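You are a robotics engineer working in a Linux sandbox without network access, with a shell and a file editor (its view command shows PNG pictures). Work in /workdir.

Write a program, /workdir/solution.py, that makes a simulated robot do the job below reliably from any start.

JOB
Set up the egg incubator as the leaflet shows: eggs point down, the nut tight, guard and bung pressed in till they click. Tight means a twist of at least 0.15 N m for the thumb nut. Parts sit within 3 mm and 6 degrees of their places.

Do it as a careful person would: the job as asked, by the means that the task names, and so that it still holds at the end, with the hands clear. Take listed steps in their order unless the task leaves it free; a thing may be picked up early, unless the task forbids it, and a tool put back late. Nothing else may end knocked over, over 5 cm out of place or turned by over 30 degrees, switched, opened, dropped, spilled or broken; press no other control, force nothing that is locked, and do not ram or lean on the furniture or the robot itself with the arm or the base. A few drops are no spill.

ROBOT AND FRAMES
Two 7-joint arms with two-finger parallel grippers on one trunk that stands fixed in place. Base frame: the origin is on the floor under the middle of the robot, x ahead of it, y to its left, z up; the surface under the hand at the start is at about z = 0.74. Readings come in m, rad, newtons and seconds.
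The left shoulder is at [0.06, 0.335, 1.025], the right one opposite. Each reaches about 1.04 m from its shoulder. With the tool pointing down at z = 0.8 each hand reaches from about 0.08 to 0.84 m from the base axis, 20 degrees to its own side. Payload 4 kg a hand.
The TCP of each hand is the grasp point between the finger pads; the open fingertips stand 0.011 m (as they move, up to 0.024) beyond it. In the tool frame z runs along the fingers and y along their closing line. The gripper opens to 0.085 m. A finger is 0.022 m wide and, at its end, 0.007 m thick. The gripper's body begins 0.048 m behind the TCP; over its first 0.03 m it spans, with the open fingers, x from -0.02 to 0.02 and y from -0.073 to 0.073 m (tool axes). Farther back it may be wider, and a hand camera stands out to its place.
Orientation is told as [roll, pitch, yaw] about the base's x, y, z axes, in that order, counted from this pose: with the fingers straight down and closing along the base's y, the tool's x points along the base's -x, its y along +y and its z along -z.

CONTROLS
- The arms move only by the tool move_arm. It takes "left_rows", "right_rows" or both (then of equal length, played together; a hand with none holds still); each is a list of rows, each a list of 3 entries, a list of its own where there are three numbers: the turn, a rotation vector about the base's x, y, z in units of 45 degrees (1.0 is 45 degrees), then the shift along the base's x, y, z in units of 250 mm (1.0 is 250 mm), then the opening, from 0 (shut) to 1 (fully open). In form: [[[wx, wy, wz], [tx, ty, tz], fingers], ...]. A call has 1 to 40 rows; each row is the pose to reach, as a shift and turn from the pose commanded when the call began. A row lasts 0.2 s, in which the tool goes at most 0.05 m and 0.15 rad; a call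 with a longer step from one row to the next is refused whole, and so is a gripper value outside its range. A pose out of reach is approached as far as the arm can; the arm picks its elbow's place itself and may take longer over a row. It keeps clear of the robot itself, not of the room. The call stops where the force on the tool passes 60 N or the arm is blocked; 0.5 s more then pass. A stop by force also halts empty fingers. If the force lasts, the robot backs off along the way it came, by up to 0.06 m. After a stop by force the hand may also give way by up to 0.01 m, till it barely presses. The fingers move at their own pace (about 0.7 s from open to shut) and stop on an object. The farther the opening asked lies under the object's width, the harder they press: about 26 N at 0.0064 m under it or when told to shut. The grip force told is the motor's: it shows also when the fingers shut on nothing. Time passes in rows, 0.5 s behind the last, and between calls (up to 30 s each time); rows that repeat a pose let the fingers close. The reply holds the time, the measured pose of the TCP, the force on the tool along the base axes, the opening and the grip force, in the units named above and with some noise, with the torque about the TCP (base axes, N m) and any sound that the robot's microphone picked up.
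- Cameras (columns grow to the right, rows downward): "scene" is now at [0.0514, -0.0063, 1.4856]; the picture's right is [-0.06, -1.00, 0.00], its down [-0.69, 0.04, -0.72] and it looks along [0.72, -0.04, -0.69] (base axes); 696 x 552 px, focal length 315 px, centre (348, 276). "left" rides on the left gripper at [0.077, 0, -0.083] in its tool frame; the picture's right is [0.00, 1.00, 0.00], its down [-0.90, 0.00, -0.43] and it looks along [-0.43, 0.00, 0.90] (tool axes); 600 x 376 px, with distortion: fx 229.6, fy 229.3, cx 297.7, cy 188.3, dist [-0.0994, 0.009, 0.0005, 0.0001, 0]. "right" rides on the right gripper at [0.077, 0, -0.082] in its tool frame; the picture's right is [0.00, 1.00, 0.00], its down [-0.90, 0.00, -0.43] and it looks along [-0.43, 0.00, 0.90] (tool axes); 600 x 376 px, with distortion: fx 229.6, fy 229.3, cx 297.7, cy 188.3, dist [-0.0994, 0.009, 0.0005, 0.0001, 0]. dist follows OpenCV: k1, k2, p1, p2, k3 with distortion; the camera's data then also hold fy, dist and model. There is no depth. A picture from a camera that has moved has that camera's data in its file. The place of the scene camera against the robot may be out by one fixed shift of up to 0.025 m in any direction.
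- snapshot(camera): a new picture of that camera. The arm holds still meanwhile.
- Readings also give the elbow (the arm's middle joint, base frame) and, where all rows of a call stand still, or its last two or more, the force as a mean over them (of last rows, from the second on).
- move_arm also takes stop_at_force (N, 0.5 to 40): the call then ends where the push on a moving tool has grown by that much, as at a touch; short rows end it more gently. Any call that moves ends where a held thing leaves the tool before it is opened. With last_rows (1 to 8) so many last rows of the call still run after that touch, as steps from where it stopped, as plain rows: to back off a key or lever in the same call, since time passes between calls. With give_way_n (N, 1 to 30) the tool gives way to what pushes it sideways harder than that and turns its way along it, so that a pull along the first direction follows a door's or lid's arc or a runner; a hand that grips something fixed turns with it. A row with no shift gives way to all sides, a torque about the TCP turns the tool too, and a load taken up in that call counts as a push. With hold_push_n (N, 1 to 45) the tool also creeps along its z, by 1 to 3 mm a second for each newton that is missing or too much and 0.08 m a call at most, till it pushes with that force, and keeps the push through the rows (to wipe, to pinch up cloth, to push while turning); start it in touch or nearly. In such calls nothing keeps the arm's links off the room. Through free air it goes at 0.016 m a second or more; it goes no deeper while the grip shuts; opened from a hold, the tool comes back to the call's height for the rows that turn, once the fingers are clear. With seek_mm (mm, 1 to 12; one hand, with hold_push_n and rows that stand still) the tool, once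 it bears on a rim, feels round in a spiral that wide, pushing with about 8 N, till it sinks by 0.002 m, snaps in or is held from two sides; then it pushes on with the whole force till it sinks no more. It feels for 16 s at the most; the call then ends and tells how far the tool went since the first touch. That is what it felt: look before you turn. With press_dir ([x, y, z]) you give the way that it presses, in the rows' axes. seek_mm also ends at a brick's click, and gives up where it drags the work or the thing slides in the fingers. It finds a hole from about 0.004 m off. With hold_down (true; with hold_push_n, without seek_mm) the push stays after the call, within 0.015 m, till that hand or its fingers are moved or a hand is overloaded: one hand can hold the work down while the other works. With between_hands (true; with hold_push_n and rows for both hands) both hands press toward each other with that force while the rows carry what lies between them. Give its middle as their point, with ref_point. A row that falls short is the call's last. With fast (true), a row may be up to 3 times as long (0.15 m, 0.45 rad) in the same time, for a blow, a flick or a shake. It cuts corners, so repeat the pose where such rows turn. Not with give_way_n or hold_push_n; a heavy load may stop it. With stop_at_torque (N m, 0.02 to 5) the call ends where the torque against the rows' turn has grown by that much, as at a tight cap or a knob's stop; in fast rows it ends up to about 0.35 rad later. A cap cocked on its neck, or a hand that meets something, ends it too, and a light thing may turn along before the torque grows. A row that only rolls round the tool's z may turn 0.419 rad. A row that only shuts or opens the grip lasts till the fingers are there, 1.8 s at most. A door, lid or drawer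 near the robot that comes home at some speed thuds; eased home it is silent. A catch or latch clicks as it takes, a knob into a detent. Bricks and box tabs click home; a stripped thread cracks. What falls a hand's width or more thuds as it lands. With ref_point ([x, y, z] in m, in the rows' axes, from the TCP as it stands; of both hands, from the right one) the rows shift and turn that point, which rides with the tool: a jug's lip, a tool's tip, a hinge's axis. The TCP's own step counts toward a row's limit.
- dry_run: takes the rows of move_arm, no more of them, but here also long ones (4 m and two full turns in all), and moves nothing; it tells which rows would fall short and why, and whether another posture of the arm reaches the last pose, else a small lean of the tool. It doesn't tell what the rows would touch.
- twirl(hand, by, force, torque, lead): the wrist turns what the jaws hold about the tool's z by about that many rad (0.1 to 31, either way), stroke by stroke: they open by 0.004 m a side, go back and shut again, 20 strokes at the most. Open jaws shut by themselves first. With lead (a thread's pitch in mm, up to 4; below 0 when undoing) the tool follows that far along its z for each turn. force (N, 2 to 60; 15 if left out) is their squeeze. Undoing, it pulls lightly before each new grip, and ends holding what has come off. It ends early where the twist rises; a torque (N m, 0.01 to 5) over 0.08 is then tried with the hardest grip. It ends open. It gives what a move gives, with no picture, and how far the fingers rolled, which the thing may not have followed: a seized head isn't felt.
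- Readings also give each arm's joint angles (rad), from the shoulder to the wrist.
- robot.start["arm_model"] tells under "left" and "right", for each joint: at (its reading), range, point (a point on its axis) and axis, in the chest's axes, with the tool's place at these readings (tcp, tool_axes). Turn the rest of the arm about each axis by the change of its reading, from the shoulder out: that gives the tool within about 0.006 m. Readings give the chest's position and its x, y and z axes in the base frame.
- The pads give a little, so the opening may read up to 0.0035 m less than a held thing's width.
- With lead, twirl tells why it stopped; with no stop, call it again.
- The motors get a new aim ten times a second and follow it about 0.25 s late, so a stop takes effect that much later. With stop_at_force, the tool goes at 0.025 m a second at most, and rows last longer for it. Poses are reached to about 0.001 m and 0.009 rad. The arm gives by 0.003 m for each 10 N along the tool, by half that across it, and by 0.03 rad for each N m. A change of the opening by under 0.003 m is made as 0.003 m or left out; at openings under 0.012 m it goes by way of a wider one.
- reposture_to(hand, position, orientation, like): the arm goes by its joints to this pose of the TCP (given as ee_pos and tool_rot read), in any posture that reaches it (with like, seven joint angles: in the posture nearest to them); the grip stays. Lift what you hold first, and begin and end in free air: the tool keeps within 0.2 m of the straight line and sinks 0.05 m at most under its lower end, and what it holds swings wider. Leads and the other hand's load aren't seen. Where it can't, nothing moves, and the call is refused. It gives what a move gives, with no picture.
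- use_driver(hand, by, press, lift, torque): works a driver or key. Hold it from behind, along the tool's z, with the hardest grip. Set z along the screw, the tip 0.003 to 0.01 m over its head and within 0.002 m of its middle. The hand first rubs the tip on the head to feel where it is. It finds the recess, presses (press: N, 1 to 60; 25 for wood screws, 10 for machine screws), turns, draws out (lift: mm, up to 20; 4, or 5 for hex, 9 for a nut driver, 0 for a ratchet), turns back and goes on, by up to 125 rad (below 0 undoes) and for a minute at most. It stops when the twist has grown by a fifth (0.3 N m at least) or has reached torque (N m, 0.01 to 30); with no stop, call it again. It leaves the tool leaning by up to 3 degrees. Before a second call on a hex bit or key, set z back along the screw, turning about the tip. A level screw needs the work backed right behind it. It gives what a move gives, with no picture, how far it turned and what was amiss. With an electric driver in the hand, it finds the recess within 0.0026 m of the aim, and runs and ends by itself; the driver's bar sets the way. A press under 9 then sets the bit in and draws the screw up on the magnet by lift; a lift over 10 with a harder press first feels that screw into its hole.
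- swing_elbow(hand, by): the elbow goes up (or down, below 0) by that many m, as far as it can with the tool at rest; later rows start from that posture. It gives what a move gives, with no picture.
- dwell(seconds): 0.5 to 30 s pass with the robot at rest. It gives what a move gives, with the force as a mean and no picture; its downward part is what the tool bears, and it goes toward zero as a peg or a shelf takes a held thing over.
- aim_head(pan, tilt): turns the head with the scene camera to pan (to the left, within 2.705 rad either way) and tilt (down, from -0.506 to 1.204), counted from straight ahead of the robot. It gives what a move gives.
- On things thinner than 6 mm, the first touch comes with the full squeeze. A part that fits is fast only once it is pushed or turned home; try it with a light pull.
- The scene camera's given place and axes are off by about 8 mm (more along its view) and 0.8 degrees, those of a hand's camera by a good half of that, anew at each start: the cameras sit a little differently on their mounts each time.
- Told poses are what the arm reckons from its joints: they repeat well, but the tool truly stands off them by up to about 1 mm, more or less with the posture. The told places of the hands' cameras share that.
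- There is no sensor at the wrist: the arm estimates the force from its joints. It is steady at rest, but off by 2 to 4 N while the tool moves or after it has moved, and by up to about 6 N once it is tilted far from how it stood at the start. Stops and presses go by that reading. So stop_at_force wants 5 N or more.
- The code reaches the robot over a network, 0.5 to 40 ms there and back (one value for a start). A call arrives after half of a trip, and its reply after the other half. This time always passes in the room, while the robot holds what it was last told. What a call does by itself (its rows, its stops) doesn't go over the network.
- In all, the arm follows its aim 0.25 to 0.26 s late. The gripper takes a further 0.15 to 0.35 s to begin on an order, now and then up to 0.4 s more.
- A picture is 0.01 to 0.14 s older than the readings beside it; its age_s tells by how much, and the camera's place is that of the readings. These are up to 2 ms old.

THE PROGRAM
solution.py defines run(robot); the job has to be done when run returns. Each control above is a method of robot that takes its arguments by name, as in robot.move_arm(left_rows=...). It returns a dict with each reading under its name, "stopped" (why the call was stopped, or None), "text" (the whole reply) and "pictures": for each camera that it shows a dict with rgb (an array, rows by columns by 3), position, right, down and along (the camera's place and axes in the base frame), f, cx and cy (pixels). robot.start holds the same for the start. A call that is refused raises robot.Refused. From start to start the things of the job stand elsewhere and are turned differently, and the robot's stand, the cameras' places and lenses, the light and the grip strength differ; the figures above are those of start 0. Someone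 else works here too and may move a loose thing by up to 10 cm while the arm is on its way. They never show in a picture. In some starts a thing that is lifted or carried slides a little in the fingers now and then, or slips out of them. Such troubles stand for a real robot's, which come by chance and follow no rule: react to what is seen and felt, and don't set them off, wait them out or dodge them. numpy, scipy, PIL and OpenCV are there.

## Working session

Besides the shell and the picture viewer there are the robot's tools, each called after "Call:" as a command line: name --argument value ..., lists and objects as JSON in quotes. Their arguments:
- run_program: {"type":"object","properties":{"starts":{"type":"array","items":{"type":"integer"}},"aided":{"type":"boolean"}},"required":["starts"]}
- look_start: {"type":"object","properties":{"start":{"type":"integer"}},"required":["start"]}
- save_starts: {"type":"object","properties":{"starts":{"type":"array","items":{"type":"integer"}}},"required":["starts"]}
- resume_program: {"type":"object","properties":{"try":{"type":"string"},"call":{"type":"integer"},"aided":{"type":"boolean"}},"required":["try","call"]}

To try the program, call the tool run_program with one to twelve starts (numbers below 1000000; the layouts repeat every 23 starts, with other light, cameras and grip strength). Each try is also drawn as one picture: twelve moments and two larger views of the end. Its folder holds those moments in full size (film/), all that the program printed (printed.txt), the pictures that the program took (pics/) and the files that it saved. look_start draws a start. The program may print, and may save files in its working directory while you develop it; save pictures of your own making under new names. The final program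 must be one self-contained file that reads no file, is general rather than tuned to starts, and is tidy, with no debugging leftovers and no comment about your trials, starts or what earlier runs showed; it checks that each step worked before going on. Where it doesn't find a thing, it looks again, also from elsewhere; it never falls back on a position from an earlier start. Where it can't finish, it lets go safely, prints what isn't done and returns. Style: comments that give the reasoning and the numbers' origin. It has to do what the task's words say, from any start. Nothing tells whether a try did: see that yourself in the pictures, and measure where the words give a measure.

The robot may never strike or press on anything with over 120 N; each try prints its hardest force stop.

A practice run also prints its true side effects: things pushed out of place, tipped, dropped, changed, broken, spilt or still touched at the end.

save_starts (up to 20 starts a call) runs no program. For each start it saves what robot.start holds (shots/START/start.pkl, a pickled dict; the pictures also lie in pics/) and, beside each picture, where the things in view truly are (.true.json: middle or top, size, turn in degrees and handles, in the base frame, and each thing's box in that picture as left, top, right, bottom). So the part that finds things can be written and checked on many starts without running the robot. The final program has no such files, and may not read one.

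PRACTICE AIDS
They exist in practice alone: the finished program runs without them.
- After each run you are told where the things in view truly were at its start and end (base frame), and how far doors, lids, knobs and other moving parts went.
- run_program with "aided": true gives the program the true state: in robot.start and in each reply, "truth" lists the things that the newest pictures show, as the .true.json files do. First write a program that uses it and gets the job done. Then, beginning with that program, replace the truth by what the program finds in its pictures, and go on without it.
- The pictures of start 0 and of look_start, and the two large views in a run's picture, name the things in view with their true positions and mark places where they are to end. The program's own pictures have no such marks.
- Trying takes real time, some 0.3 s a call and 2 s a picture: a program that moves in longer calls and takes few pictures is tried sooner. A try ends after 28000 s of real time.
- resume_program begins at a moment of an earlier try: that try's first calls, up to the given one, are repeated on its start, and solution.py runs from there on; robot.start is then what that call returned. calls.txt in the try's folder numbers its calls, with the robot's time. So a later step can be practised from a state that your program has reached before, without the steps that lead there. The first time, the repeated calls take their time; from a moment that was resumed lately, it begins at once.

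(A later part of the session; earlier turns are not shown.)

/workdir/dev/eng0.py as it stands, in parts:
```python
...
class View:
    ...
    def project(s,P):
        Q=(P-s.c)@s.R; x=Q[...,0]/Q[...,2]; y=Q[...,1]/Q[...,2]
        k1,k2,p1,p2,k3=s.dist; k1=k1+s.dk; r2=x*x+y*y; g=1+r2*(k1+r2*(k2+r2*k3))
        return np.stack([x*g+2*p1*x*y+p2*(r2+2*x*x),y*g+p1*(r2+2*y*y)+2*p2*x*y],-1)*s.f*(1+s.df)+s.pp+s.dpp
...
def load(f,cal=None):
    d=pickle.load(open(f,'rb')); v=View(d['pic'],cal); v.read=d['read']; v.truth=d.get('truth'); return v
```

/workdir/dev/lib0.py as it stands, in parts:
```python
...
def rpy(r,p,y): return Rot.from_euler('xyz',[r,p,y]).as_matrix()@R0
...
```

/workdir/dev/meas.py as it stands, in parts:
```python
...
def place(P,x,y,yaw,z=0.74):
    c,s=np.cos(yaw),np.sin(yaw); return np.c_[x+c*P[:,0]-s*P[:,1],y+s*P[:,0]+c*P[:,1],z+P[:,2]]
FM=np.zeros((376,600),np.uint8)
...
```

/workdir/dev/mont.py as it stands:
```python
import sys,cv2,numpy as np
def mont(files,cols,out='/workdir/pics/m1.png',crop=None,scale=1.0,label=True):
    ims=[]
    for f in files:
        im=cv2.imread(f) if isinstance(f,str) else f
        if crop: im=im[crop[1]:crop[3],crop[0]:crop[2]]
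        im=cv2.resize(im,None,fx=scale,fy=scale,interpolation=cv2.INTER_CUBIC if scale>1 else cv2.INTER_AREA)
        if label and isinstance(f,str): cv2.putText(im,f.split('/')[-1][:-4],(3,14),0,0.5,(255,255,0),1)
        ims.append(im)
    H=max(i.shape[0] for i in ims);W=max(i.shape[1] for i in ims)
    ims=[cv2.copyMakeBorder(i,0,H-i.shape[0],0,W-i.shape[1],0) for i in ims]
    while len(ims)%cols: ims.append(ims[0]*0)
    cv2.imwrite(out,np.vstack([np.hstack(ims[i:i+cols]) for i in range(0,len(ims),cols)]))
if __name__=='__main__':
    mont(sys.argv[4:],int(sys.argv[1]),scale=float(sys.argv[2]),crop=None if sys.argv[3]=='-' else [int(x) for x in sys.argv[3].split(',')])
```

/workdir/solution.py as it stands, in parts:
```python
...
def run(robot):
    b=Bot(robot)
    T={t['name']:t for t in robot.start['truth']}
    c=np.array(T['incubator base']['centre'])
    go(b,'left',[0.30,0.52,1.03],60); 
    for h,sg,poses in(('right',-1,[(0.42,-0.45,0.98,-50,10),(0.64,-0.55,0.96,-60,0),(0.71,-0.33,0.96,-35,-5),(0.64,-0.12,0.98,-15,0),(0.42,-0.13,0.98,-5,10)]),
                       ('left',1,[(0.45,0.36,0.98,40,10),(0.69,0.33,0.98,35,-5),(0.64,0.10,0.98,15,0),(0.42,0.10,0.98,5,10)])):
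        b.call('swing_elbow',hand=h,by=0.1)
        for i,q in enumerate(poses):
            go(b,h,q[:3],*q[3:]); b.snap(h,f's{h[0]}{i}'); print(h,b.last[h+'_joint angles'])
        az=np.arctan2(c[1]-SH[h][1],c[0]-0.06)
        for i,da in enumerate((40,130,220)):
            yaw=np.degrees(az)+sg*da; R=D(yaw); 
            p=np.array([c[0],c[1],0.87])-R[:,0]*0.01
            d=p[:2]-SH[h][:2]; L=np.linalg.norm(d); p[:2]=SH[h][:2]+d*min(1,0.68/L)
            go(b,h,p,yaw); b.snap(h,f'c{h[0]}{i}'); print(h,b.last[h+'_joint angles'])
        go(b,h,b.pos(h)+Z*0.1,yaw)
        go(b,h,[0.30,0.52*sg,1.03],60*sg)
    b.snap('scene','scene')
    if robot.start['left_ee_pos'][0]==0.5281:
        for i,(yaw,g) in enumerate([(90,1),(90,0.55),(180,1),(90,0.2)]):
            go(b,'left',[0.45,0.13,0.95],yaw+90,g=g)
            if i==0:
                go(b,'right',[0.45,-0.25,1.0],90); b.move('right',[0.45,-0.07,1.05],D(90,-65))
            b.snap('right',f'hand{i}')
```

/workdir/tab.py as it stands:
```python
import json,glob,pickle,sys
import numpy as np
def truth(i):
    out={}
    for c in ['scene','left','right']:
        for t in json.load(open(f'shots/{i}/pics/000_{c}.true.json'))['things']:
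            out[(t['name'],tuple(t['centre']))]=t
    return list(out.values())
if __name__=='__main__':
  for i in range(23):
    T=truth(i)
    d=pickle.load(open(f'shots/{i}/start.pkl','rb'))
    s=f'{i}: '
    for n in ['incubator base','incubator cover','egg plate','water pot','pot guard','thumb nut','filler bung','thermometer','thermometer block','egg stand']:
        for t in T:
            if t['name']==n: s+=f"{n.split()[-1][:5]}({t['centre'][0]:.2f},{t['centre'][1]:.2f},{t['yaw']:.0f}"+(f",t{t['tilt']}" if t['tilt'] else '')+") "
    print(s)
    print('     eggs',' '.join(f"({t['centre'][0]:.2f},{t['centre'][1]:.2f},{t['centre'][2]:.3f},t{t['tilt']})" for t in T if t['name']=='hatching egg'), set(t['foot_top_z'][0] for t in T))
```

```bash
cd /workdir; ls -d runs/*|tail -4; for d in $(ls -d runs/*|tail -4); do stat -c %y $d/printed.txt $d/solution.py; done
```

```text
runs/008_start0
runs/008_start15
runs/008_start17
runs/008_start8
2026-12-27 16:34:04.208942450 +0000
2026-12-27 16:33:22.302693716 +0000
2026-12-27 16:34:07.171635029 +0000
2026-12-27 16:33:25.632454287 +0000
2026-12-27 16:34:06.874452866 +0000
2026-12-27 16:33:25.248075213 +0000
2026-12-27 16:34:13.587153327 +0000
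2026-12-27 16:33:24.855081681 +0000
```

```bash
cd /workdir
d=runs/008_start8; python3 dev/mont.py 3 1 - $d/sr{0,1,2,3,4}.png $d/sl{1,2}.png runs/008_start15/sr2.png runs/008_start17/sr1.png runs/008_start0/hand{0,1,2}.png
```

```text
(no output)
```

View /workdir/pics/m1.png

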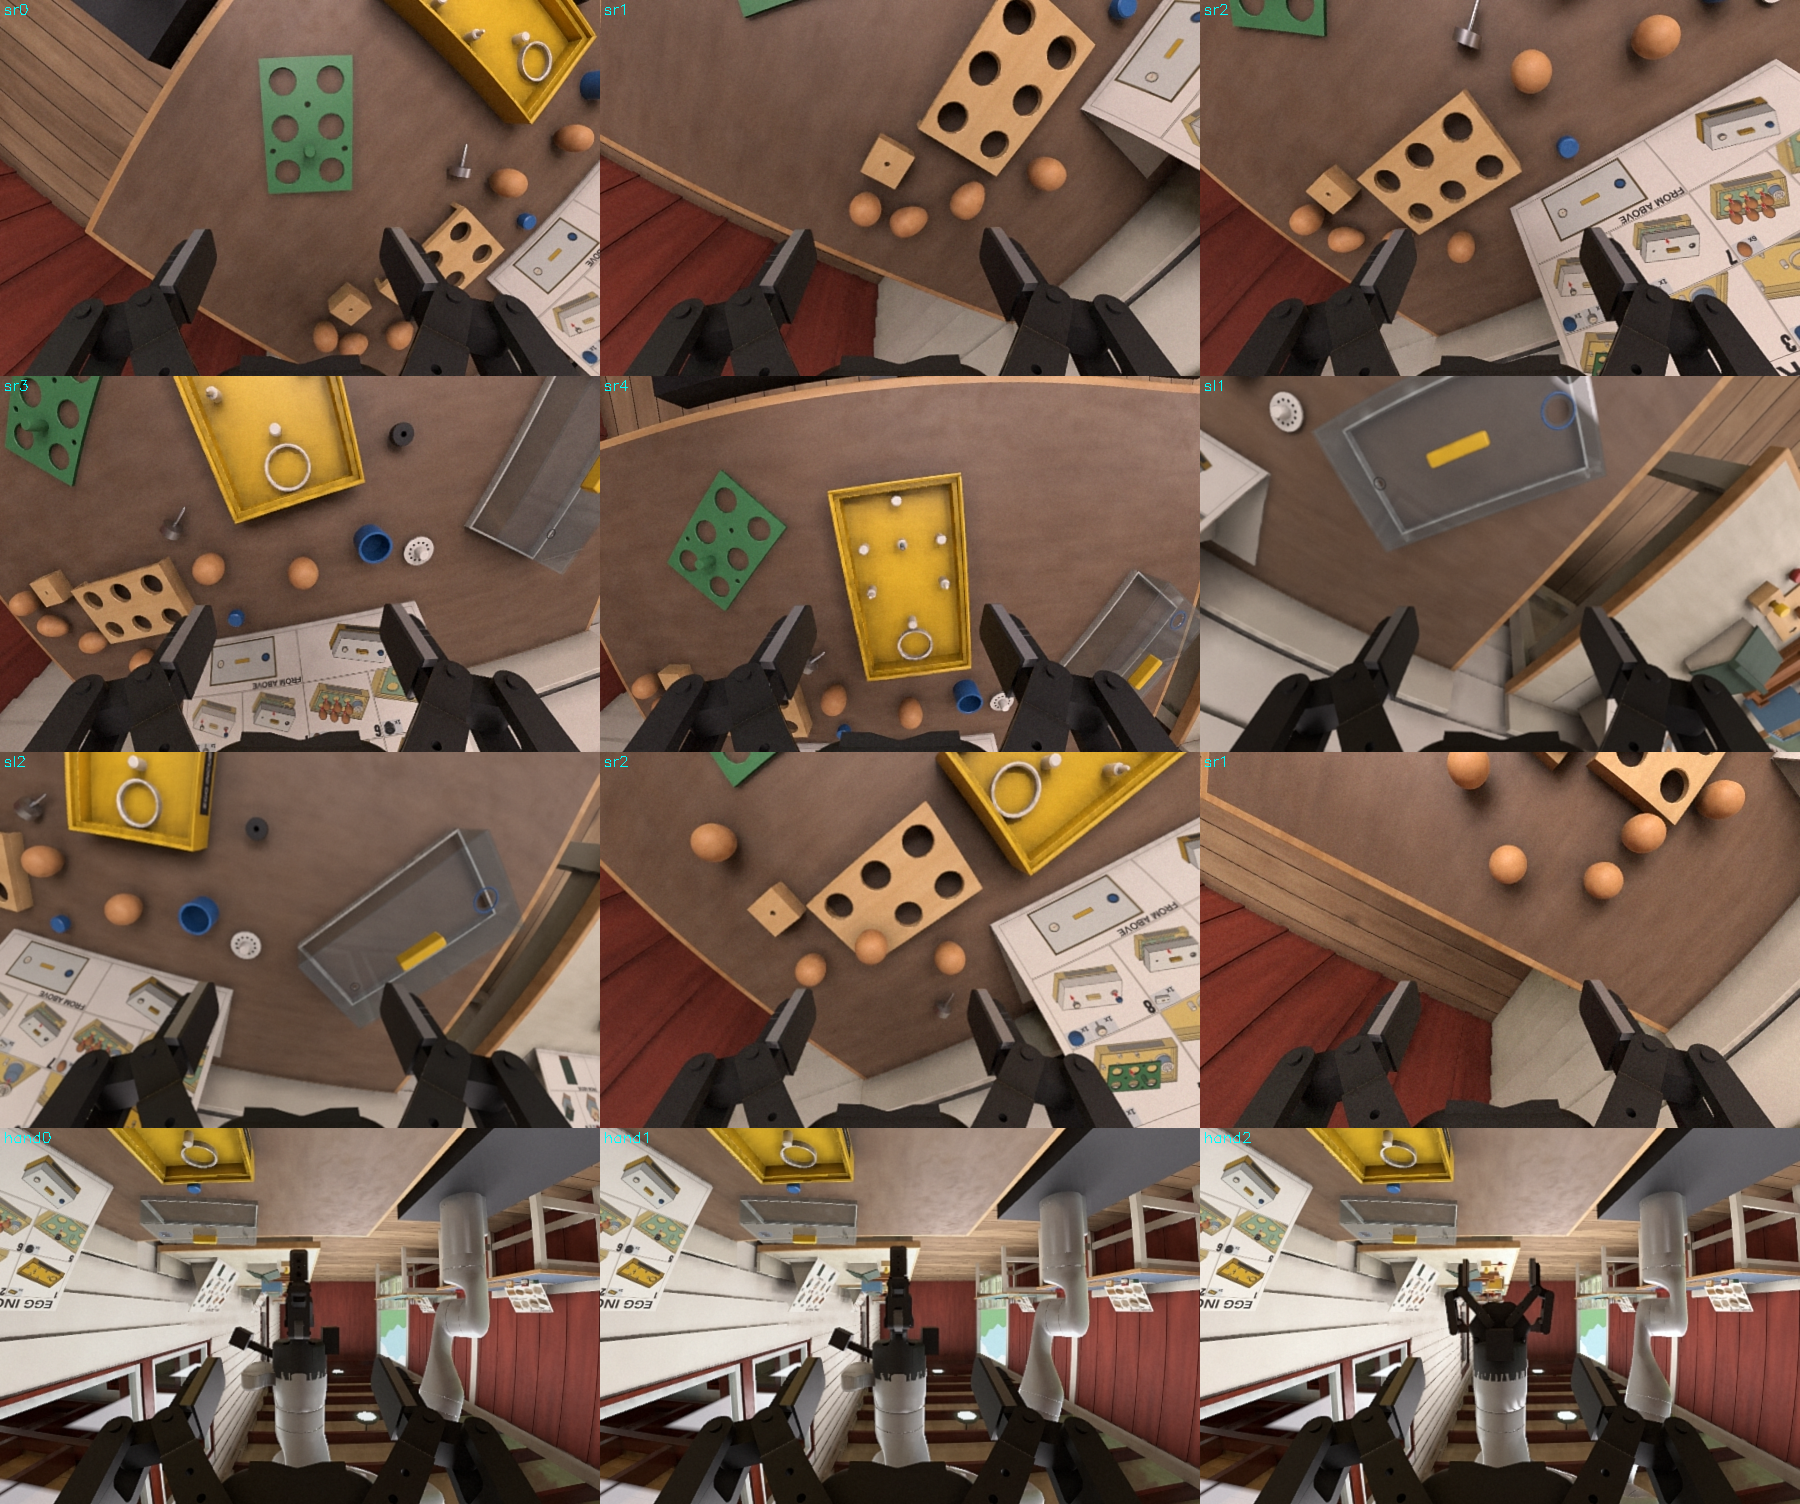

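```bash
cd /workdir/dev; cat > m4.py <<'E'
from meas import *; from mont import mont
from lib0 import rpy
d='/workdir/runs/008_start0/'
cal=np.array([1.06,-1.61,-11.25,-1.22,-6.19,1.38])*1e-3
ims=[]
for n,ax,lim in(('hand0',0,0.26),('hand2',1,0.26),('hand3',0,0.26)):
    v=load(d+n+'.pkl',cal); p=np.array(v.read['left_ee_pos']); R=rpy(*v.read['left_tool_rot'])
    a,b=np.meshgrid(np.arange(-.12,.12,.0004),np.arange(-0.22,.04,.0004))
    uv=v.project(p+a[...,None]*R[:,ax]+b[...,None]*R[:,2]).astype(np.float32)
    im=cv2.remap(v.rgb,uv[...,0],uv[...,1],cv2.INTER_CUBIC)[:,:,::-1]; im=(255*(im/255.)**0.6).astype(np.uint8)
    for x in range(-100,101,20):
        u=int((x+120)/.4); im[::4,u]=(0,255,255); cv2.putText(im,str(x),(u-12,12),0,0.4,(255,0,0),1)
    for z in range(-200,21,20):
        u=int((z+220)/.4); im[u,::4]=(0,255,255); cv2.putText(im,str(z),(0,u),0,0.4,(255,0,0),1)
    ims.append(im)
mont(ims[:2],2)
import glob,pickle
for f in sorted(glob.glob('/workdir/runs/008_*/')):
    S={}
    for g in glob.glob(f+'*.pkl'):
        for t in load(g).truth or []:
            if t['name'] in('leaflet','egg stand','thermometer block'): S[t['name']]=(t['centre'],t['yaw'],t['size'])
    print(S)
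E
python3 m4.py
```

```text
{'leaflet': ([0.948, 0.038, 0.873], -87.0, [0.42, 0.193, 0.265]), 'egg stand': ([0.71, -0.275, 0.755], -90.0, [0.186, 0.12, 0.03]), 'thermometer block': ([0.64, -0.425, 0.755], -90.0, [0.05, 0.05, 0.03])}
{'leaflet': ([0.944, -0.044, 0.873], -94.0, [0.42, 0.193, 0.265]), 'egg stand': ([0.712, -0.334, 0.755], -86.0, [0.186, 0.12, 0.03]), 'thermometer block': ([0.64, -0.475, 0.755], -90.0, [0.05, 0.05, 0.03])}
{'leaflet': ([0.943, -0.001, 0.873], -90.0, [0.42, 0.193, 0.265]), 'egg stand': ([0.71, -0.275, 0.755], -90.0, [0.186, 0.12, 0.03]), 'thermometer block': ([0.599, -0.365, 0.755], -98.0, [0.05, 0.05, 0.03])}
{'egg stand': ([0.71, -0.425, 0.755], -90.0, [0.186, 0.12, 0.03]), 'leaflet': ([0.927, -0.178, 0.873], -91.0, [0.42, 0.193, 0.265]), 'thermometer block': ([0.64, -0.575, 0.755], -90.0, [0.05, 0.05, 0.03])}
```

View /workdir/pics/m1.png

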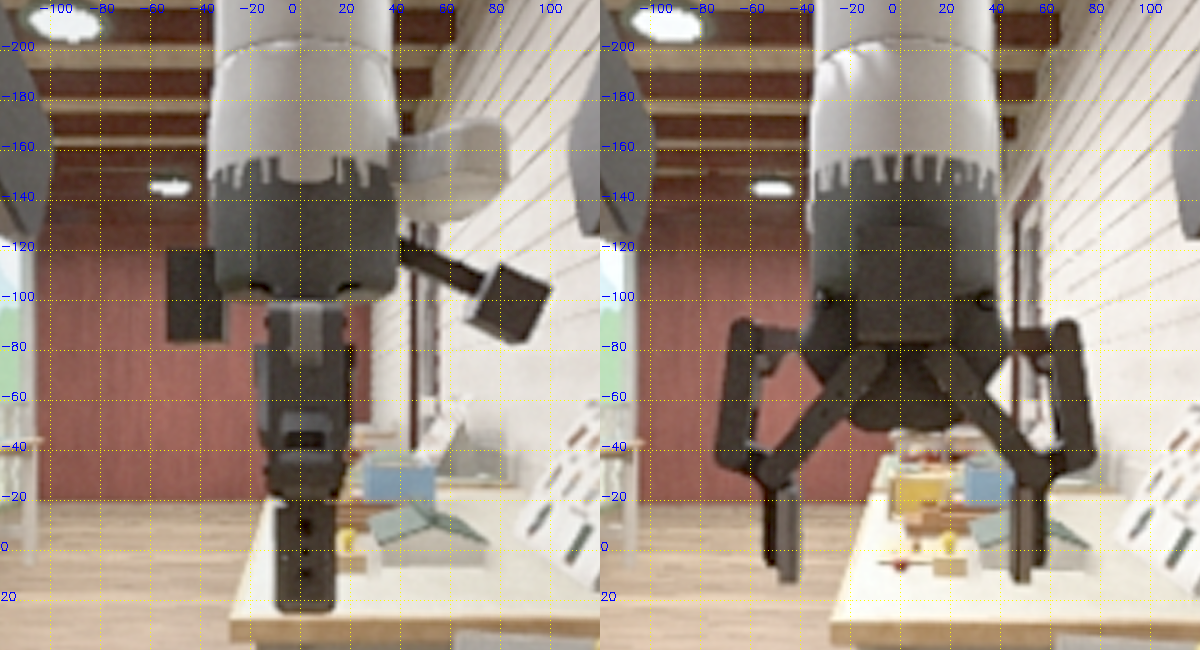

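```bash
cd /workdir
cd dev; cat > col.py <<'E'
import sys; sys.path.insert(0,'/workdir')
from eng0 import *; from tab import truth
from meas import FM
import collections
S=collections.defaultdict(list); refs=[]
def ch(I): 
    I=I+4.; return np.stack([np.log(I[...,0]/I[...,1]),np.log(I[...,2]/I[...,1]),np.log(I[...,1])],-1)
for i in range(40):
    d=pickle.load(open(f'/workdir/shots/{i}/start.pkl','rb')); T=truth(i)
    for c in('left','right'):
        v=View(d['pictures'][c]); C=ch(cv2.GaussianBlur(v.img,(0,0),1))
        def get(P):
            uv=v.project(np.array(P)).round().astype(int); ok=(uv[:,0]>5)&(uv[:,0]<595)&(uv[:,1]>5)&(uv[:,1]<370); uv=uv[ok]; uv=uv[FM[uv[:,1],uv[:,0]]==0]; return C[uv[:,1],uv[:,0]]
        g=np.array([(x,y,.74) for x in np.arange(.28,.8,.01) for y in np.arange(-.55,.45,.01)]); tb=get(g); ref=np.median(tb,0); refs.append(ref)
        free=np.ones(len(g),bool)
        for t in T: free&=np.hypot(g[:,0]-t['centre'][0],g[:,1]-t['centre'][1])>np.hypot(*t['size'][:2])/2+.06
        S['table']+=list((get(g[free])-ref)[::20])
        for t in T:
            a=np.radians(t['yaw']); L=lambda x,y,z:[t['centre'][0]+np.cos(a)*x-np.sin(a)*y,t['centre'][1]+np.sin(a)*x+np.cos(a)*y,.74+z]
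            n=t['name']; P={'incubator base':[L(.03,0,.022),L(-.04,.03,.022)],'egg plate':[L(.031,.03,.006),L(.06,0,.006)],'hatching egg':[L(0,0,t['centre'][2]-.735)],'egg stand':[L(.03,0,.03),L(-.03,0,.03)],'thermometer block':[L(.01,.01,.03)],'incubator cover':[L(0,0,.08)],'water pot':[L(0,0,.025)],'pot guard':[L(0,0,.015)],'thumb nut':[L(0,0,.015)],'filler bung':[L(0,0,.017)],'leaflet':[L(.1,-.09,.005)],'thermometer':[L(0,0,.015)]}[n]
            if np.hypot(t['centre'][0]-v.c[0],t['centre'][1]-v.c[1])<0.3:
                S[n]+=list(get(P)-ref)
                if n=='incubator cover': S['glass']+=list(get([L(.05,.03,.068),L(-.05,-.03,.068)])-ref)
print('ref',np.percentile(refs,[0,10,50,90,100],axis=0).round(2).T.tolist())
for n,x in S.items():
    if len(x): print(n,len(x),np.percentile(x,[4,15,50,85,96],axis=0).round(2).T.tolist())
E
python3 col.py
```

```text
Traceback (most recent call last):
  File "/workdir/dev/col.py", line 9, in <module>
    d=pickle.load(open(f'/workdir/shots/{i}/start.pkl','rb')); T=truth(i)
                                                                 ~~~~~^^^
  File "/workdir/tab.py", line 6, in truth
    for t in json.load(open(f'shots/{i}/pics/000_{c}.true.json'))['things']:
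                       ~~~~^^^^^^^^^^^^^^^^^^^^^^^^^^^^^^^^^^^^^
FileNotFoundError: [Errno 2] No such file or directory: 'shots/0/pics/000_scene.true.json'
```

```bash
cd /workdir; sed -i "s#f'shots/#f'/workdir/shots/#g" tab.py; cd dev; python3 col.py
```

```text
ref [[0.16, 0.21, 0.24, 0.28, 0.32], [-0.28, -0.24, -0.2, -0.17, -0.15], [4.32, 4.42, 4.59, 4.75, 4.87]]
table 2852 [[-0.06, -0.05, -0.01, 0.02, 0.03], [-0.03, -0.01, 0.04, 0.07, 0.08], [-0.29, -0.16, 0.1, 0.24, 0.3]]
incubator base 113 [[-0.05, -0.01, 0.0, 0.01, 0.02], [-1.23, -1.18, -1.12, -0.98, -0.85], [0.47, 0.5, 0.56, 0.62, 0.67]]
water pot 40 [[-1.21, -1.05, -0.72, -0.4, -0.35], [0.44, 0.49, 0.66, 0.76, 0.89], [-1.59, -1.02, -0.65, -0.25, -0.08]]
pot guard 39 [[-0.22, -0.2, -0.19, -0.18, -0.16], [0.14, 0.15, 0.16, 0.17, 0.18], [0.4, 0.58, 0.7, 0.81, 0.88]]
filler bung 16 [[-0.85, -0.84, -0.81, -0.78, -0.77], [0.63, 0.64, 0.65, 0.66, 0.66], [-0.06, -0.03, 0.07, 0.1, 0.2]]
egg plate 80 [[-0.76, -0.75, -0.73, -0.7, -0.62], [-0.24, -0.23, -0.21, -0.17, -0.13], [0.17, 0.21, 0.31, 0.4, 0.48]]
hatching egg 72 [[0.05, 0.07, 0.09, 0.11, 0.13], [-0.22, -0.2, -0.17, -0.13, -0.12], [0.21, 0.27, 0.39, 0.5, 0.56]]
thermometer block 10 [[-0.12, 0.01, 0.02, 0.02, 0.02], [-0.2, -0.19, -0.18, -0.16, 0.03], [0.26, 0.31, 0.33, 0.37, 0.6]]
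thermometer 17 [[-0.15, -0.12, -0.04, -0.0, 0.01], [-0.07, 0.03, 0.11, 0.14, 0.16], [-0.56, -0.52, -0.21, 0.07, 0.24]]
egg stand 17 [[-0.0, -0.0, 0.0, 0.01, 0.03], [-0.19, -0.19, -0.17, -0.16, -0.14], [0.27, 0.33, 0.39, 0.45, 0.48]]
thumb nut 30 [[-0.21, -0.21, -0.19, -0.17, -0.16], [0.15, 0.18, 0.2, 0.23, 0.25], [-1.23, -1.04, -0.85, -0.69, -0.46]]
incubator cover 17 [[-0.03, -0.02, -0.01, 0.03, 0.06], [-1.33, -1.09, -0.98, -0.79, -0.66], [0.09, 0.17, 0.58, 0.64, 0.65]]
glass 36 [[-0.21, -0.17, -0.14, -0.13, -0.13], [0.13, 0.14, 0.14, 0.16, 0.18], [-0.18, -0.13, -0.0, 0.07, 0.09]]
```

```bash
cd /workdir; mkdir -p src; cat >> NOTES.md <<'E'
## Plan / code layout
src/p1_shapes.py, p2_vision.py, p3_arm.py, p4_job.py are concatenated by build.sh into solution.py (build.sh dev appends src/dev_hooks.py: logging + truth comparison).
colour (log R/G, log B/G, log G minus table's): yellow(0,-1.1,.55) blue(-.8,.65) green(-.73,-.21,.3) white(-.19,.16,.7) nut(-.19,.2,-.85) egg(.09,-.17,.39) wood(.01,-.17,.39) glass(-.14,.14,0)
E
cat > src/p1_shapes.py <<'E'
"""Sets up the egg incubator in the order of its leaflet.

Pot, guard, egg plate, thumb nut, six eggs, cover, bung and thermometer are each found by colour, measured by
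fitting their outline to the hand cameras' pictures, carried by whichever hand can do it, and checked in place.
"""
import cv2
import numpy as np
from scipy.ndimage import gaussian_filter1d
from scipy.spatial.transform import Rotation

MM = 1e-3
DEG = np.pi / 180
TABLE = 0.74
UP = np.array([0.0, 0.0, 1.0])


class Trouble(Exception):
    """A step went wrong; the text says how."""


def turn(vector):
    return Rotation.from_rotvec(vector).as_matrix()


def wrap(angle):
    return (angle + np.pi) % (2 * np.pi) - np.pi


def unit(v):
    return v / np.linalg.norm(v, axis=-1, keepdims=True)


def ramp(x, low, high):
    return np.clip((x - low) / (high - low), 0, 1)


# ---------------------------------------------------------------------------------------------------------------
# Shapes. Sizes are in mm, measured on the parts in close pictures from several sides. A part's origin is the
# middle of its foot, with z up as it stands in the finished incubator.
# ---------------------------------------------------------------------------------------------------------------

def box(x, y, z0, z1, half_x, half_y):
    """A solid: its middle, its half sizes, whether it is round about z, and the radius of its edges."""
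    return [x, y, (z0 + z1) / 2, half_x, half_y, (z1 - z0) / 2, 0, 0]


def drum(x, y, z0, z1, radius, edge=0):
    return [x, y, (z0 + z1) / 2, radius, radius, (z1 - z0) / 2, 1, edge]


def circle(x, y, z, radius, n=40):
    a = np.arange(n) * 2 * np.pi / n
    return np.c_[x + radius * np.cos(a), y + radius * np.sin(a), np.full(n, z)]


def tube(x, y, z0, z1, radius):
    return np.vstack([circle(x, y, z0, radius), circle(x, y, z1, radius)])


def corners(half_x, half_y, *heights):
    return np.array([[i * half_x, j * half_y, z] for z in heights for i in (-1, 1) for j in (-1, 1)], float)


class Outline:
    """The convex outline of some points, and what its edge looks like.

    The picture's `channel` is higher inside than outside if sign is 1, lower if it is -1. `colour` is the part's
    colour beside the edge. Edges lower than `above` lie in the part's own shadow and would bias a fit.
    """

    def __init__(self, points, channel, colour=None, sign=1, above=-1, gap=3.0):
        self.points = np.asarray(points) * MM
        self.channel, self.colour, self.sign, self.above, self.gap = channel, colour, sign, above * MM, gap


class Shape:
    """A kind of thing: solids to keep clear of, outlines to fit, and the coloured patch that gives it away."""

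    def __init__(self, solids, outlines=(), middle=0, patch=None, clear=()):
        table = np.array(solids, float)
        self.centres, self.halves, self.edges = table[:, :3] * MM, table[:, 3:6] * MM, table[:, 7] * MM
        self.round = table[:, 6] > 0
        self.opaque = np.array([k not in clear for k in range(len(table))])
        self.outlines, self.patch = outlines, patch
        self.middle = UP * middle * MM
        self.radius = np.max(np.linalg.norm(np.abs(self.centres - self.middle) + self.halves, axis=1))

    def distance(self, points, opaque_only=False):
        """Signed distance of points, given in the shape's own frame, from its solids."""
        best = np.full(points.shape[:-1], 1.0)
        for k in np.flatnonzero(self.opaque | (not opaque_only)):
            d = np.abs(points - self.centres[k])
            half = self.halves[k] - self.edges[k]
            if self.round[k]:
                parts = [np.hypot(d[..., 0], d[..., 1]) - half[0], d[..., 2] - half[2]]
            else:
                parts = [d[..., i] - half[i] for i in range(3)]
            outside = np.sqrt(sum(np.maximum(q, 0) ** 2 for q in parts))
            best = np.minimum(best, outside + np.minimum(np.maximum.reduce(parts), 0) - self.edges[k])
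        return best


def egg_points():
    t = np.linspace(0.1, np.pi - 0.1, 26)
    radii = 21.1 * np.sin(t) * (1 - 0.15 * np.cos(t) + 0.05 * np.cos(t) ** 2)
    return np.vstack([circle(0, 0, z, r, 32) for z, r in zip(27.8 * (1 - np.cos(t)), radii)])


POSTS = [(-57, 0), (117, 0), (61, 0), (61, 51), (61, -51), (-1, 51), (-1, -51)]
EGG_HOLES = [(x, y) for x in (0, -62, 62) for y in (-32, 32)]
STAND_HOLES = [(x, y) for x in (0, -62, 62) for y in (-30, 30)]

# patch = (colour, height, half length, half width); no half width means that it is round.
SHAPES = {
    'base': Shape(
        [box(0, 0, 0, 22, 140, 80), drum(-100, 0, 22, 30, 27), drum(61, 0, 42, 64, 3)]
        + [box(0, s * 75, 0, 44, 140, 5) for s in (-1, 1)] + [box(s * 135, 0, 0, 44, 5, 80) for s in (-1, 1)]
        + [box(0, s * 78, 0, 50.5, 140, 2) for s in (-1, 1)] + [box(s * 138, 0, 0, 50.5, 2, 80) for s in (-1, 1)]
        + [drum(x, y, 22, 42, 6) for x, y in POSTS] + [drum(-1, s * 51, 42, 53, 3) for s in (-1, 1)],
        [Outline(corners(140, 80, 2, 50.5), 'yellow', 'yellow', above=45, gap=5),
         Outline(tube(-100, 0, 23, 30, 27.3), 'white', above=28),
         Outline(circle(-100, 0, 30, 23.3), 'white', sign=-1)]
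        + [Outline(tube(x, y, 23.5, 41.2, 6.3), 'white', above=27) for x, y in POSTS],
        25, ('yellow', 42, 140, 80)),
    'plate': Shape(
        [box(0, 0, 0, 6, 93, 62), drum(-31, 0, 6, 34, 8)],
        [Outline(corners(93, 62, 0, 5.8), 'green', 'green', above=5, gap=5),
         Outline(tube(-31, 0, 6, 34, 8), 'any', above=12)]
        + [Outline(circle(x, y, 5.8, 17.8), 'green', 'green', -1, gap=4) for x, y in EGG_HOLES]
        + [Outline(circle(x, y, 5.8, 3.3), 'green', sign=-1, gap=1.5) for x, y in ((31, 0), (-31, 51), (-31, -51))],
        10, ('green', 6, 93, 62)),
    'pot': Shape(
        [drum(0, 0, 0, 36, 23)],
        [Outline(tube(0, 0, 0.5, 36, 23), 'blue', 'blue', above=4),
         Outline(circle(0, 0, 36, 19.5), 'light', 'blue', -1)],
        18, ('blue', 25, 24)),
    'guard': Shape(
        [drum(0, 0, 0, 6, 19), drum(0, 0, 6, 9, 23), drum(0, 0, 9, 25, 7)],
        [Outline(circle(0, 0, 9, 23.1), 'white', 'white', gap=2),
         Outline(tube(0, 0, 9, 25, 6.8), 'any', above=14, gap=2)],
        12, ('white', 10, 22)),
    'nut': Shape(
        [drum(0, 0, 0, 8, 8), drum(0, 0, 8, 22, 13)],
        [Outline(tube(0, 0, 8.5, 21.8, 13.2), 'dark', 'black', gap=2),
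         Outline(circle(0, 0, 21.8, 3.2), 'dark', gap=1.5)],
        11, ('black', 17, 14)),
    'bung': Shape(
        [drum(0, 0, 0, 6, 11), drum(0, 0, 6, 20, 13.3)],
        [Outline(np.vstack([tube(0, 0, 6, 19, 13.3), circle(0, 0, 20, 12.3)]), 'blue', 'blue', gap=2)],
        10, ('blue', 16, 14)),
    'egg': Shape(
        [drum(0, 0, 9, 55.5, 21.3, 21), drum(0, 0, 0, 34, 16.5, 16)],
        [Outline(egg_points(), 'any', 'shell', gap=2.5)],
        30, ('shell', 32, 21)),
    'cover': Shape(
        [box(0, 0, 0, 68, 135, 75), box(0, 0, 68, 88, 30, 6)],
        [Outline(corners(29.5, 6, 68, 87.8), 'yellow', 'yellow'),
         Outline(corners(135, 75, 0, 68), 'blue', above=60, gap=6),
         Outline(circle(-100, 0, 68, 17), 'blue'), Outline(circle(-100, 0, 68, 13.4), 'blue', sign=-1),
         Outline(circle(95, 0, 68, 7.3), 'dark', gap=2), Outline(circle(95, 0, 68, 5.4), 'dark', sign=-1, gap=2)],
        44, ('yellow', 84, 30, 8), clear=[0]),
    'thermometer': Shape(
        [drum(0, 0, 33, 46.5, 15), drum(0, 0, 0, 33, 1.8)],
        [Outline(tube(0, 0, 33, 46.3, 14.8), 'any', gap=2), Outline(tube(0, 0, 0.5, 33, 1.6), 'any', gap=2)],
        39.7, ('metal', 18, 12)),
    'stand': Shape(
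        [box(0, 0, 0, 30, 93, 60)],
        [Outline(corners(93, 60, 30), 'light', 'wood', gap=5)]
        + [Outline(circle(x, y, 30, 18), 'light', 'wood', -1, gap=4) for x, y in STAND_HOLES],
        15, ('wood', 30, 93, 60)),
    'block': Shape(
        [box(0, 0, 0, 30, 25, 25)],
        [Outline(corners(25, 25, 30), 'light', 'wood'), Outline(circle(0, 0, 30, 2.5), 'dark', gap=1.5)],
        15, ('wood', 30, 25, 25)),
    # The leaflet is an A3 board that leans back on its strut; its origin is the middle of its lower edge.
    'leaflet': Shape([box(60, 0, 0, 300, 60, 212)], middle=150),
}


class Thing:
    """A shape at a place: axes R and origin p in the robot's base frame."""

    def __init__(self, kind, R, p, shape=None):
        self.kind, self.R, self.p = kind, np.array(R, float), np.array(p, float)
        self.shape = shape or SHAPES[kind]
        self.score = 0.0

    def copy(self):
        return Thing(self.kind, self.R, self.p, self.shape)

    def at(self, *mm):
        return self.p + self.R @ np.array(mm) * MM

    @property
    def middle(self):
        return self.p + self.R @ self.shape.middle

    @property
    def yaw(self):
        return np.arctan2(self.R[1, 0], self.R[0, 0])

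    @property
    def tilt(self):
        return np.arccos(np.clip(self.R[2, 2], -1, 1))

    def shift(self, by, rotation=np.zeros(3)):
        """Moves the thing and turns it about its middle."""
        middle = self.middle + by
        self.R = turn(rotation) @ self.R
        self.p = middle - self.R @ self.shape.middle

    def distance(self, points, opaque_only=False):
        return self.shape.distance((points - self.p) @ self.R, opaque_only)


# How each kind can rest on the table: the tilt of its axis (degrees) and the height of its middle (mm).
# A lying egg dips its point by 11 degrees; the thermometer lies on the rim of its head or stands on its dial.
RESTS = {'egg': [(0, 30), (79, 20.7)], 'thermometer': [(90, 15), (180, 7)], 'pot': [(0, 18), (90, 23), (180, 18)],
         'nut': [(0, 11), (90, 13), (180, 11)], 'bung': [(0, 10), (90, 13.3), (180, 10)]}


def resting(kind, xy, yaw=0.0, rest=None):
    """A thing on the table with its middle over xy; if it lies, its top points along yaw."""
    tilt, height = rest or (0, SHAPES[kind].middle[2] / MM)
    R = turn(UP * yaw) @ turn([0, tilt * DEG, 0])
    return Thing(kind, R, np.array([xy[0], xy[1], TABLE + height * MM]) - R @ SHAPES[kind].middle)


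def finger_reach(opening):
    """How far the fingertips stand beyond the TCP: they swing on 57 mm links, from 11 mm open to 24 mm shut."""
    swing = (opening / 2 - 5 * MM) / (57.15 * MM)
    return min(24 * MM, 11 * MM + 57.15 * MM * (np.sqrt(1 - swing ** 2) - 0.755))


def hand_solids(opening):
    """The hand in its tool frame (mm), measured with the other hand's camera; the fingers come first."""
    face, tip = opening / 2 / MM, finger_reach(opening) / MM

    def span(side, y0, y1, z0, z1, half_x):
        return box(0, side * (y0 + y1) / 2, z0, z1, half_x, (y1 - y0) / 2)

    fingers = [solid for s in (-1, 1) for solid in (
        span(s, face, face + 7.5, tip - 38, tip, 11), span(s, face + 7, face + 13.5, tip - 40, tip - 6, 7),
        span(s, face, face + 17, tip - 50, tip - 35, 14), span(s, face + 5, face + 32, tip - 58, tip - 42, 14),
        span(s, 10, min(70, face + 44), -92, tip - 54, 19))]
    return fingers + [box(0, 0, -100, -48, 21, 38), drum(0, 0, -230, -100, 39), box(-45, 0, -121, -83, 10, 19),
                      box(83, 0, -115, -82, 17, 16), box(60, 0, -172, -135, 25, 46)]


def hand_points(opening):
    """Points on the hand's surface (tool frame), close together on the fingers, for tests of clearance."""
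    points = []
    for k, (x, y, z, hx, hy, hz, _, _) in enumerate(hand_solids(opening)):
        step = 9 if k < 10 and k % 5 < 2 else 24
        axes = [np.linspace(-h, h, int(np.ceil(2 * h / step)) + 1) for h in (hx, hy, hz)]
        grid = np.stack(np.meshgrid(*axes), -1).reshape(-1, 3)
        outer = (np.abs(grid[:, 0]) == hx) | (np.abs(grid[:, 1]) == hy)
        low = grid[:, 2] >= hz - 40
        points.append(grid[outer & low] + [x, y, z])
    return np.vstack(points) * MM

E
cat > src/p2_vision.py <<'E'

# ---------------------------------------------------------------------------------------------------------------
# Seeing
# ---------------------------------------------------------------------------------------------------------------

class Camera:
    """What is learnt about a hand camera during the run."""

    def __init__(self):
        self.mount = np.zeros(6)     # true place less told place: shift and rotation in the camera's axes
        self.table_colour = None     # all colours are judged against the table's, which cancels the light's cast
        self.calibrated = False


def lookup(image, uv):
    """The image's values at points uv (..., 2), interpolated."""
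    flat = uv.reshape(-1, 2).astype(np.float32)
    padded = np.vstack([flat, np.zeros((-len(flat) % 512, 2), np.float32)]).reshape(-1, 512, 2)
    values = cv2.remap(image, padded, None, cv2.INTER_LINEAR, borderMode=cv2.BORDER_REPLICATE)
    return values.reshape((-1,) + image.shape[2:])[:len(flat)].reshape(uv.shape[:-1] + image.shape[2:])


class View:
    """A picture of a hand camera, with the camera's place and the hand that hides part of it."""

    def __init__(self, picture, camera, tool_R, tool_p, opening):
        self.rgb, self.camera = picture['rgb'], camera
        u, _, vt = np.linalg.svd(np.array([picture['right'], picture['down'], picture['along']]).T)
        self.told_R, self.told_p = u @ vt, np.array(picture['position'], float)
        self.focal = np.array([picture['f'], picture.get('fy', picture['f'])])
        self.centre = np.array([picture['cx'], picture['cy']])
        self.dist = np.array(picture.get('dist', np.zeros(5)), float)
        self.hand = Thing('hand', tool_R, tool_p, Shape(hand_solids(opening)[:11]))
        self.cache = {}

    @property
    def R(self):
        return self.told_R @ turn(self.camera.mount[3:])

    @property
    def p(self):
        return self.told_p + self.told_R @ self.camera.mount[:3]

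    def pixels(self, local):
        depth = np.maximum(local[..., 2], 5 * MM)
        x, y = local[..., 0] / depth, local[..., 1] / depth
        k1, k2, p1, p2, k3 = self.dist
        r2 = x * x + y * y
        bend = 1 + r2 * (k1 + r2 * (k2 + r2 * k3))
        return np.stack([x * bend + 2 * p1 * x * y + p2 * (r2 + 2 * x * x),
                         y * bend + p1 * (r2 + 2 * y * y) + 2 * p2 * x * y], -1) * self.focal + self.centre

    def project(self, points):
        return self.pixels((points - self.p) @ self.R)

    def shows(self, points, border=6):
        local = (points - self.p) @ self.R
        uv = self.pixels(local)
        ahead = np.hypot(local[..., 0], local[..., 1]) < 1.9 * local[..., 2]
        return ahead & np.all((uv > border) & (uv < np.array(self.rgb.shape[1::-1]) - border), -1)

    def free_of_hand(self):
        """1 where the picture isn't hidden by the fingers."""
        mask = np.ones(self.rgb.shape[:2], np.float32)
        for centre, half in zip(self.hand.shape.centres, self.hand.shape.halves):
            grid = np.stack(np.meshgrid(*[np.linspace(-h, h, 3) for h in half + 3 * MM]), -1).reshape(-1, 3)
            uv = self.project((centre + grid) @ self.hand.R.T + self.hand.p)
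            cv2.fillConvexPoly(mask, cv2.convexHull(np.clip(uv, -2000, 2000).astype(np.int32)), 0)
        return mask

    def log_colour(self):
        smooth = cv2.GaussianBlur(self.rgb.astype(np.float32), (0, 0), 1.0) + 4
        red, green, blue = np.log(smooth).transpose(2, 0, 1)
        return np.dstack([red - green, blue - green, green])

    def colour(self, name):
        """How well each pixel has this colour, 0 to 1. The limits lie midway between the parts' colours."""
        if name not in self.cache:
            a, b, light = (self.log_colour() - self.camera.table_colour).astype(np.float32).transpose(2, 0, 1)
            grey = ramp(b - a, 0.13, 0.24) * ramp(b - a, 0.75, 0.55)
            tan = ramp(b, -0.04, -0.11) * ramp(b, -0.75, -0.55) * ramp(a, 0.5, 0.35)
            self.cache[name] = {
                'yellow': lambda: ramp(b, -0.45, -0.7) * ramp(np.abs(a), 0.35, 0.2),
                'blue': lambda: ramp(b - a, 0.6, 0.9) * ramp(b, 0.2, 0.35),
                'green': lambda: ramp(a, -0.3, -0.5) * ramp(b, 0.2, 0.05),
                'white': lambda: grey * ramp(light, 0.1, 0.4),
                'black': lambda: grey * ramp(light, -0.2, -0.5),
                'shell': lambda: tan * ramp(a, 0.02, 0.065),
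                'wood': lambda: tan * ramp(a, 0.09, 0.05) * ramp(a, -0.2, -0.1) * ramp(light, -0.2, 0.1),
                'table': lambda: ramp(np.hypot(a, b - 0.02), 0.15, 0.1) * ramp(np.abs(light), 0.6, 0.45),
                'metal': lambda: metal_map(a, b, light),
            }[name]().astype(np.float32)
        return self.cache[name]

    def channel(self, name):
        """A mix of red, green and blue in which a part stands out; 'any' keeps brightness and both hues."""
        key = 'channel ' + name
        if key not in self.cache:
            r, g, b = (self.rgb * np.float32(100 / np.exp(self.camera.table_colour[2]))).transpose(2, 0, 1)
            self.cache[key] = np.ascontiguousarray({
                'yellow': lambda: g - b, 'green': lambda: g - r, 'blue': lambda: b - r,
                'white': lambda: np.minimum(np.minimum(r, g), b), 'light': lambda: (r + g + b) / 3,
                'dark': lambda: -(r + g + b) / 3, 'any': lambda: np.dstack([(r + g + b) / 3, r - g, g - b]),
            }[name](), np.float32)
        return self.cache[key]

    def slopes(self, name, blur):
        key = name, blur
        if key not in self.cache:
            smooth = np.atleast_3d(cv2.GaussianBlur(self.channel(name), (0, 0), blur))
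            self.cache[key] = [np.ascontiguousarray(g).squeeze() for g in np.gradient(smooth, axis=(1, 0))]
        return self.cache[key]


def metal_map(a, b, light):
    """Polished steel mirrors the room: it is greyer than the table just around it, and lighter or darker."""
    def local(x):
        return x - cv2.resize(cv2.medianBlur(cv2.resize(x, None, fx=1 / 12, fy=1 / 12), 5), x.shape[::-1])

    greyer, lighter = local(b - a), local(light)
    return ramp(greyer + 0.15 * np.abs(lighter), 0.04, 0.16) * ramp(b - a, 0.7, 0.5) * ramp(b - a, -0.05, 0.03)


def learn_table_colour(views):
    """The table fills most of the area before the robot, so its colour is the median there."""
    grid = np.mgrid[0.3:0.8:0.01, -0.5:0.45:0.01, TABLE:TABLE + 0.5].reshape(3, -1).T
    found = []
    for view in views:
        uv = view.project(grid[view.shows(grid)])
        found.append(lookup(view.log_colour(), uv)[lookup(view.free_of_hand(), uv) > 0.5])
    found = np.vstack(found)
    near = np.linalg.norm((found - np.median(found, 0))[:, :2], axis=1) < 0.1
    views[0].camera.table_colour = np.median(found[near], 0)


RAY_STEPS = np.cumsum(np.r_[2, np.linspace(1.5, 5, 44)]) * MM


def hidden(view, points, thing, others):
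    """Which points of a thing lie behind something: each line of sight is followed for 150 mm."""
    rays = unit(view.p - points)
    steps = points[:, None] + rays[:, None] * RAY_STEPS[:, None]
    blocked = np.zeros(len(points), bool)
    for other in [thing] + [o for o in others if o is not thing]:
        to_other = other.middle - points
        along = np.clip(np.sum(to_other * rays, 1), 0, RAY_STEPS[-1])
        near = ~blocked & (np.linalg.norm(to_other - along[:, None] * rays, axis=1) < other.shape.radius + 2 * MM)
        if near.any():
            # A line of sight grazes the thing's own surface, and begins on whatever the thing touches.
            margin = -0.7 * MM if other is thing else np.minimum(0.15 * RAY_STEPS - 1.5 * MM, 1.2 * MM)
            blocked[near] = np.any(other.distance(steps[near], True) < margin, 1)
    steps = view.p - rays[:, None] * np.arange(50, 146, 3)[:, None] * MM
    before = np.linalg.norm(steps - view.p, axis=2) < np.linalg.norm(points - view.p, axis=1)[:, None] - 2 * MM
    margin = 1.5 * MM if view.camera.calibrated else 6 * MM
    return blocked | np.any((view.hand.distance(steps) < margin) & before, 1)


class Edges:
    """Points on the outlines of a thing as a view should show them, with the outward normals in the picture."""

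    def __init__(self, view, thing, others):
        R, p = view.R, view.p
        points, ahead, index = [np.zeros((0, 3))], [np.zeros((0, 3))], [np.zeros(0, int)]
        for k, outline in enumerate(thing.shape.outlines):
            world = outline.points @ thing.R.T + thing.p
            local = (world - p) @ R
            if local[:, 2].min() < 10 * MM:
                continue
            flat = local[:, :2] / local[:, 2:] * view.focal
            i = cv2.convexHull(flat.astype(np.float32), returnPoints=False)[:, 0]
            j = np.roll(i, -1)
            lengths = np.linalg.norm(flat[j] - flat[i], axis=1)
            ends = np.r_[0, np.cumsum(lengths)]
            along = np.arange(outline.gap / 2, ends[-1], max(outline.gap, ends[-1] / 400))
            e = np.searchsorted(ends, along) - 1
            i, j, t = i[e], j[e], (along - ends[e]) / lengths[e]
            t = t * local[i, 2] / (t * local[i, 2] + (1 - t) * local[j, 2])
            keep = outline.points[i, 2] * (1 - t) + outline.points[j, 2] * t > outline.above
            points.append((world[i] + (world[j] - world[i]) * t[:, None])[keep])
            ahead.append(unit(world[j] - world[i])[keep])
            index.append(np.full(keep.sum(), k))
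        points, ahead, index = np.vstack(points), np.vstack(ahead), np.concatenate(index)
        self.total = max(len(points), 1)
        keep = view.shows(points)
        if keep.any():
            keep[keep] = ~hidden(view, points[keep], thing, others)
        self.view, self.points, self.index = view, points[keep], index[keep]
        self.uv = view.project(self.points)
        tangent = unit(view.project(self.points + 0.1 * MM * ahead[keep]) - self.uv)
        self.normals = np.c_[tangent[:, 1], -tangent[:, 0]]
        self.groups = [(thing.shape.outlines[k], self.index == k) for k in np.unique(self.index)]
        # Pixels per metre by which each point moves in the picture as it moves along the base's axes.
        self.motion = np.stack([view.project(self.points + 0.1 * MM * axis) - self.uv for axis in np.eye(3)], -1) / (
            0.1 * MM)

    def measure(self, reach):
        """Finds the real edge along each normal: its offset (px) and a weight that is 0 where there is none."""
        offsets, weights = np.zeros(len(self.uv)), np.zeros(len(self.uv))
        s = np.arange(-reach - 1.5, reach + 1.6, 0.25)
        for outline, chosen in self.groups:
            uv, n = self.uv[chosen], self.normals[chosen]
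            line = uv[:, None] + n[:, None] * s[:, None]
            image = self.view.channel(outline.channel)
            profile = sum(lookup(image, line + k * n[:, None, ::-1] * [-1, 1]) for k in (-1, 0, 1)) / 3
            slope = 4 * gaussian_filter1d(profile, 2.5, axis=1, order=1, mode='nearest')
            slope = np.linalg.norm(slope, axis=2) if outline.channel == 'any' else -outline.sign * slope
            merit = np.tanh(slope / 25) * np.exp(-0.5 * (s / reach) ** 2)
            if outline.colour:
                merit = merit * (0.15 + lookup(self.view.colour(outline.colour), line - 2 * outline.sign * n[:, None]))
            peak = (slope[:, 1:-1] >= slope[:, :-2]) & (slope[:, 1:-1] > slope[:, 2:])
            k, row = np.argmax(merit[:, 1:-1] * peak, 1) + 1, np.arange(len(uv))
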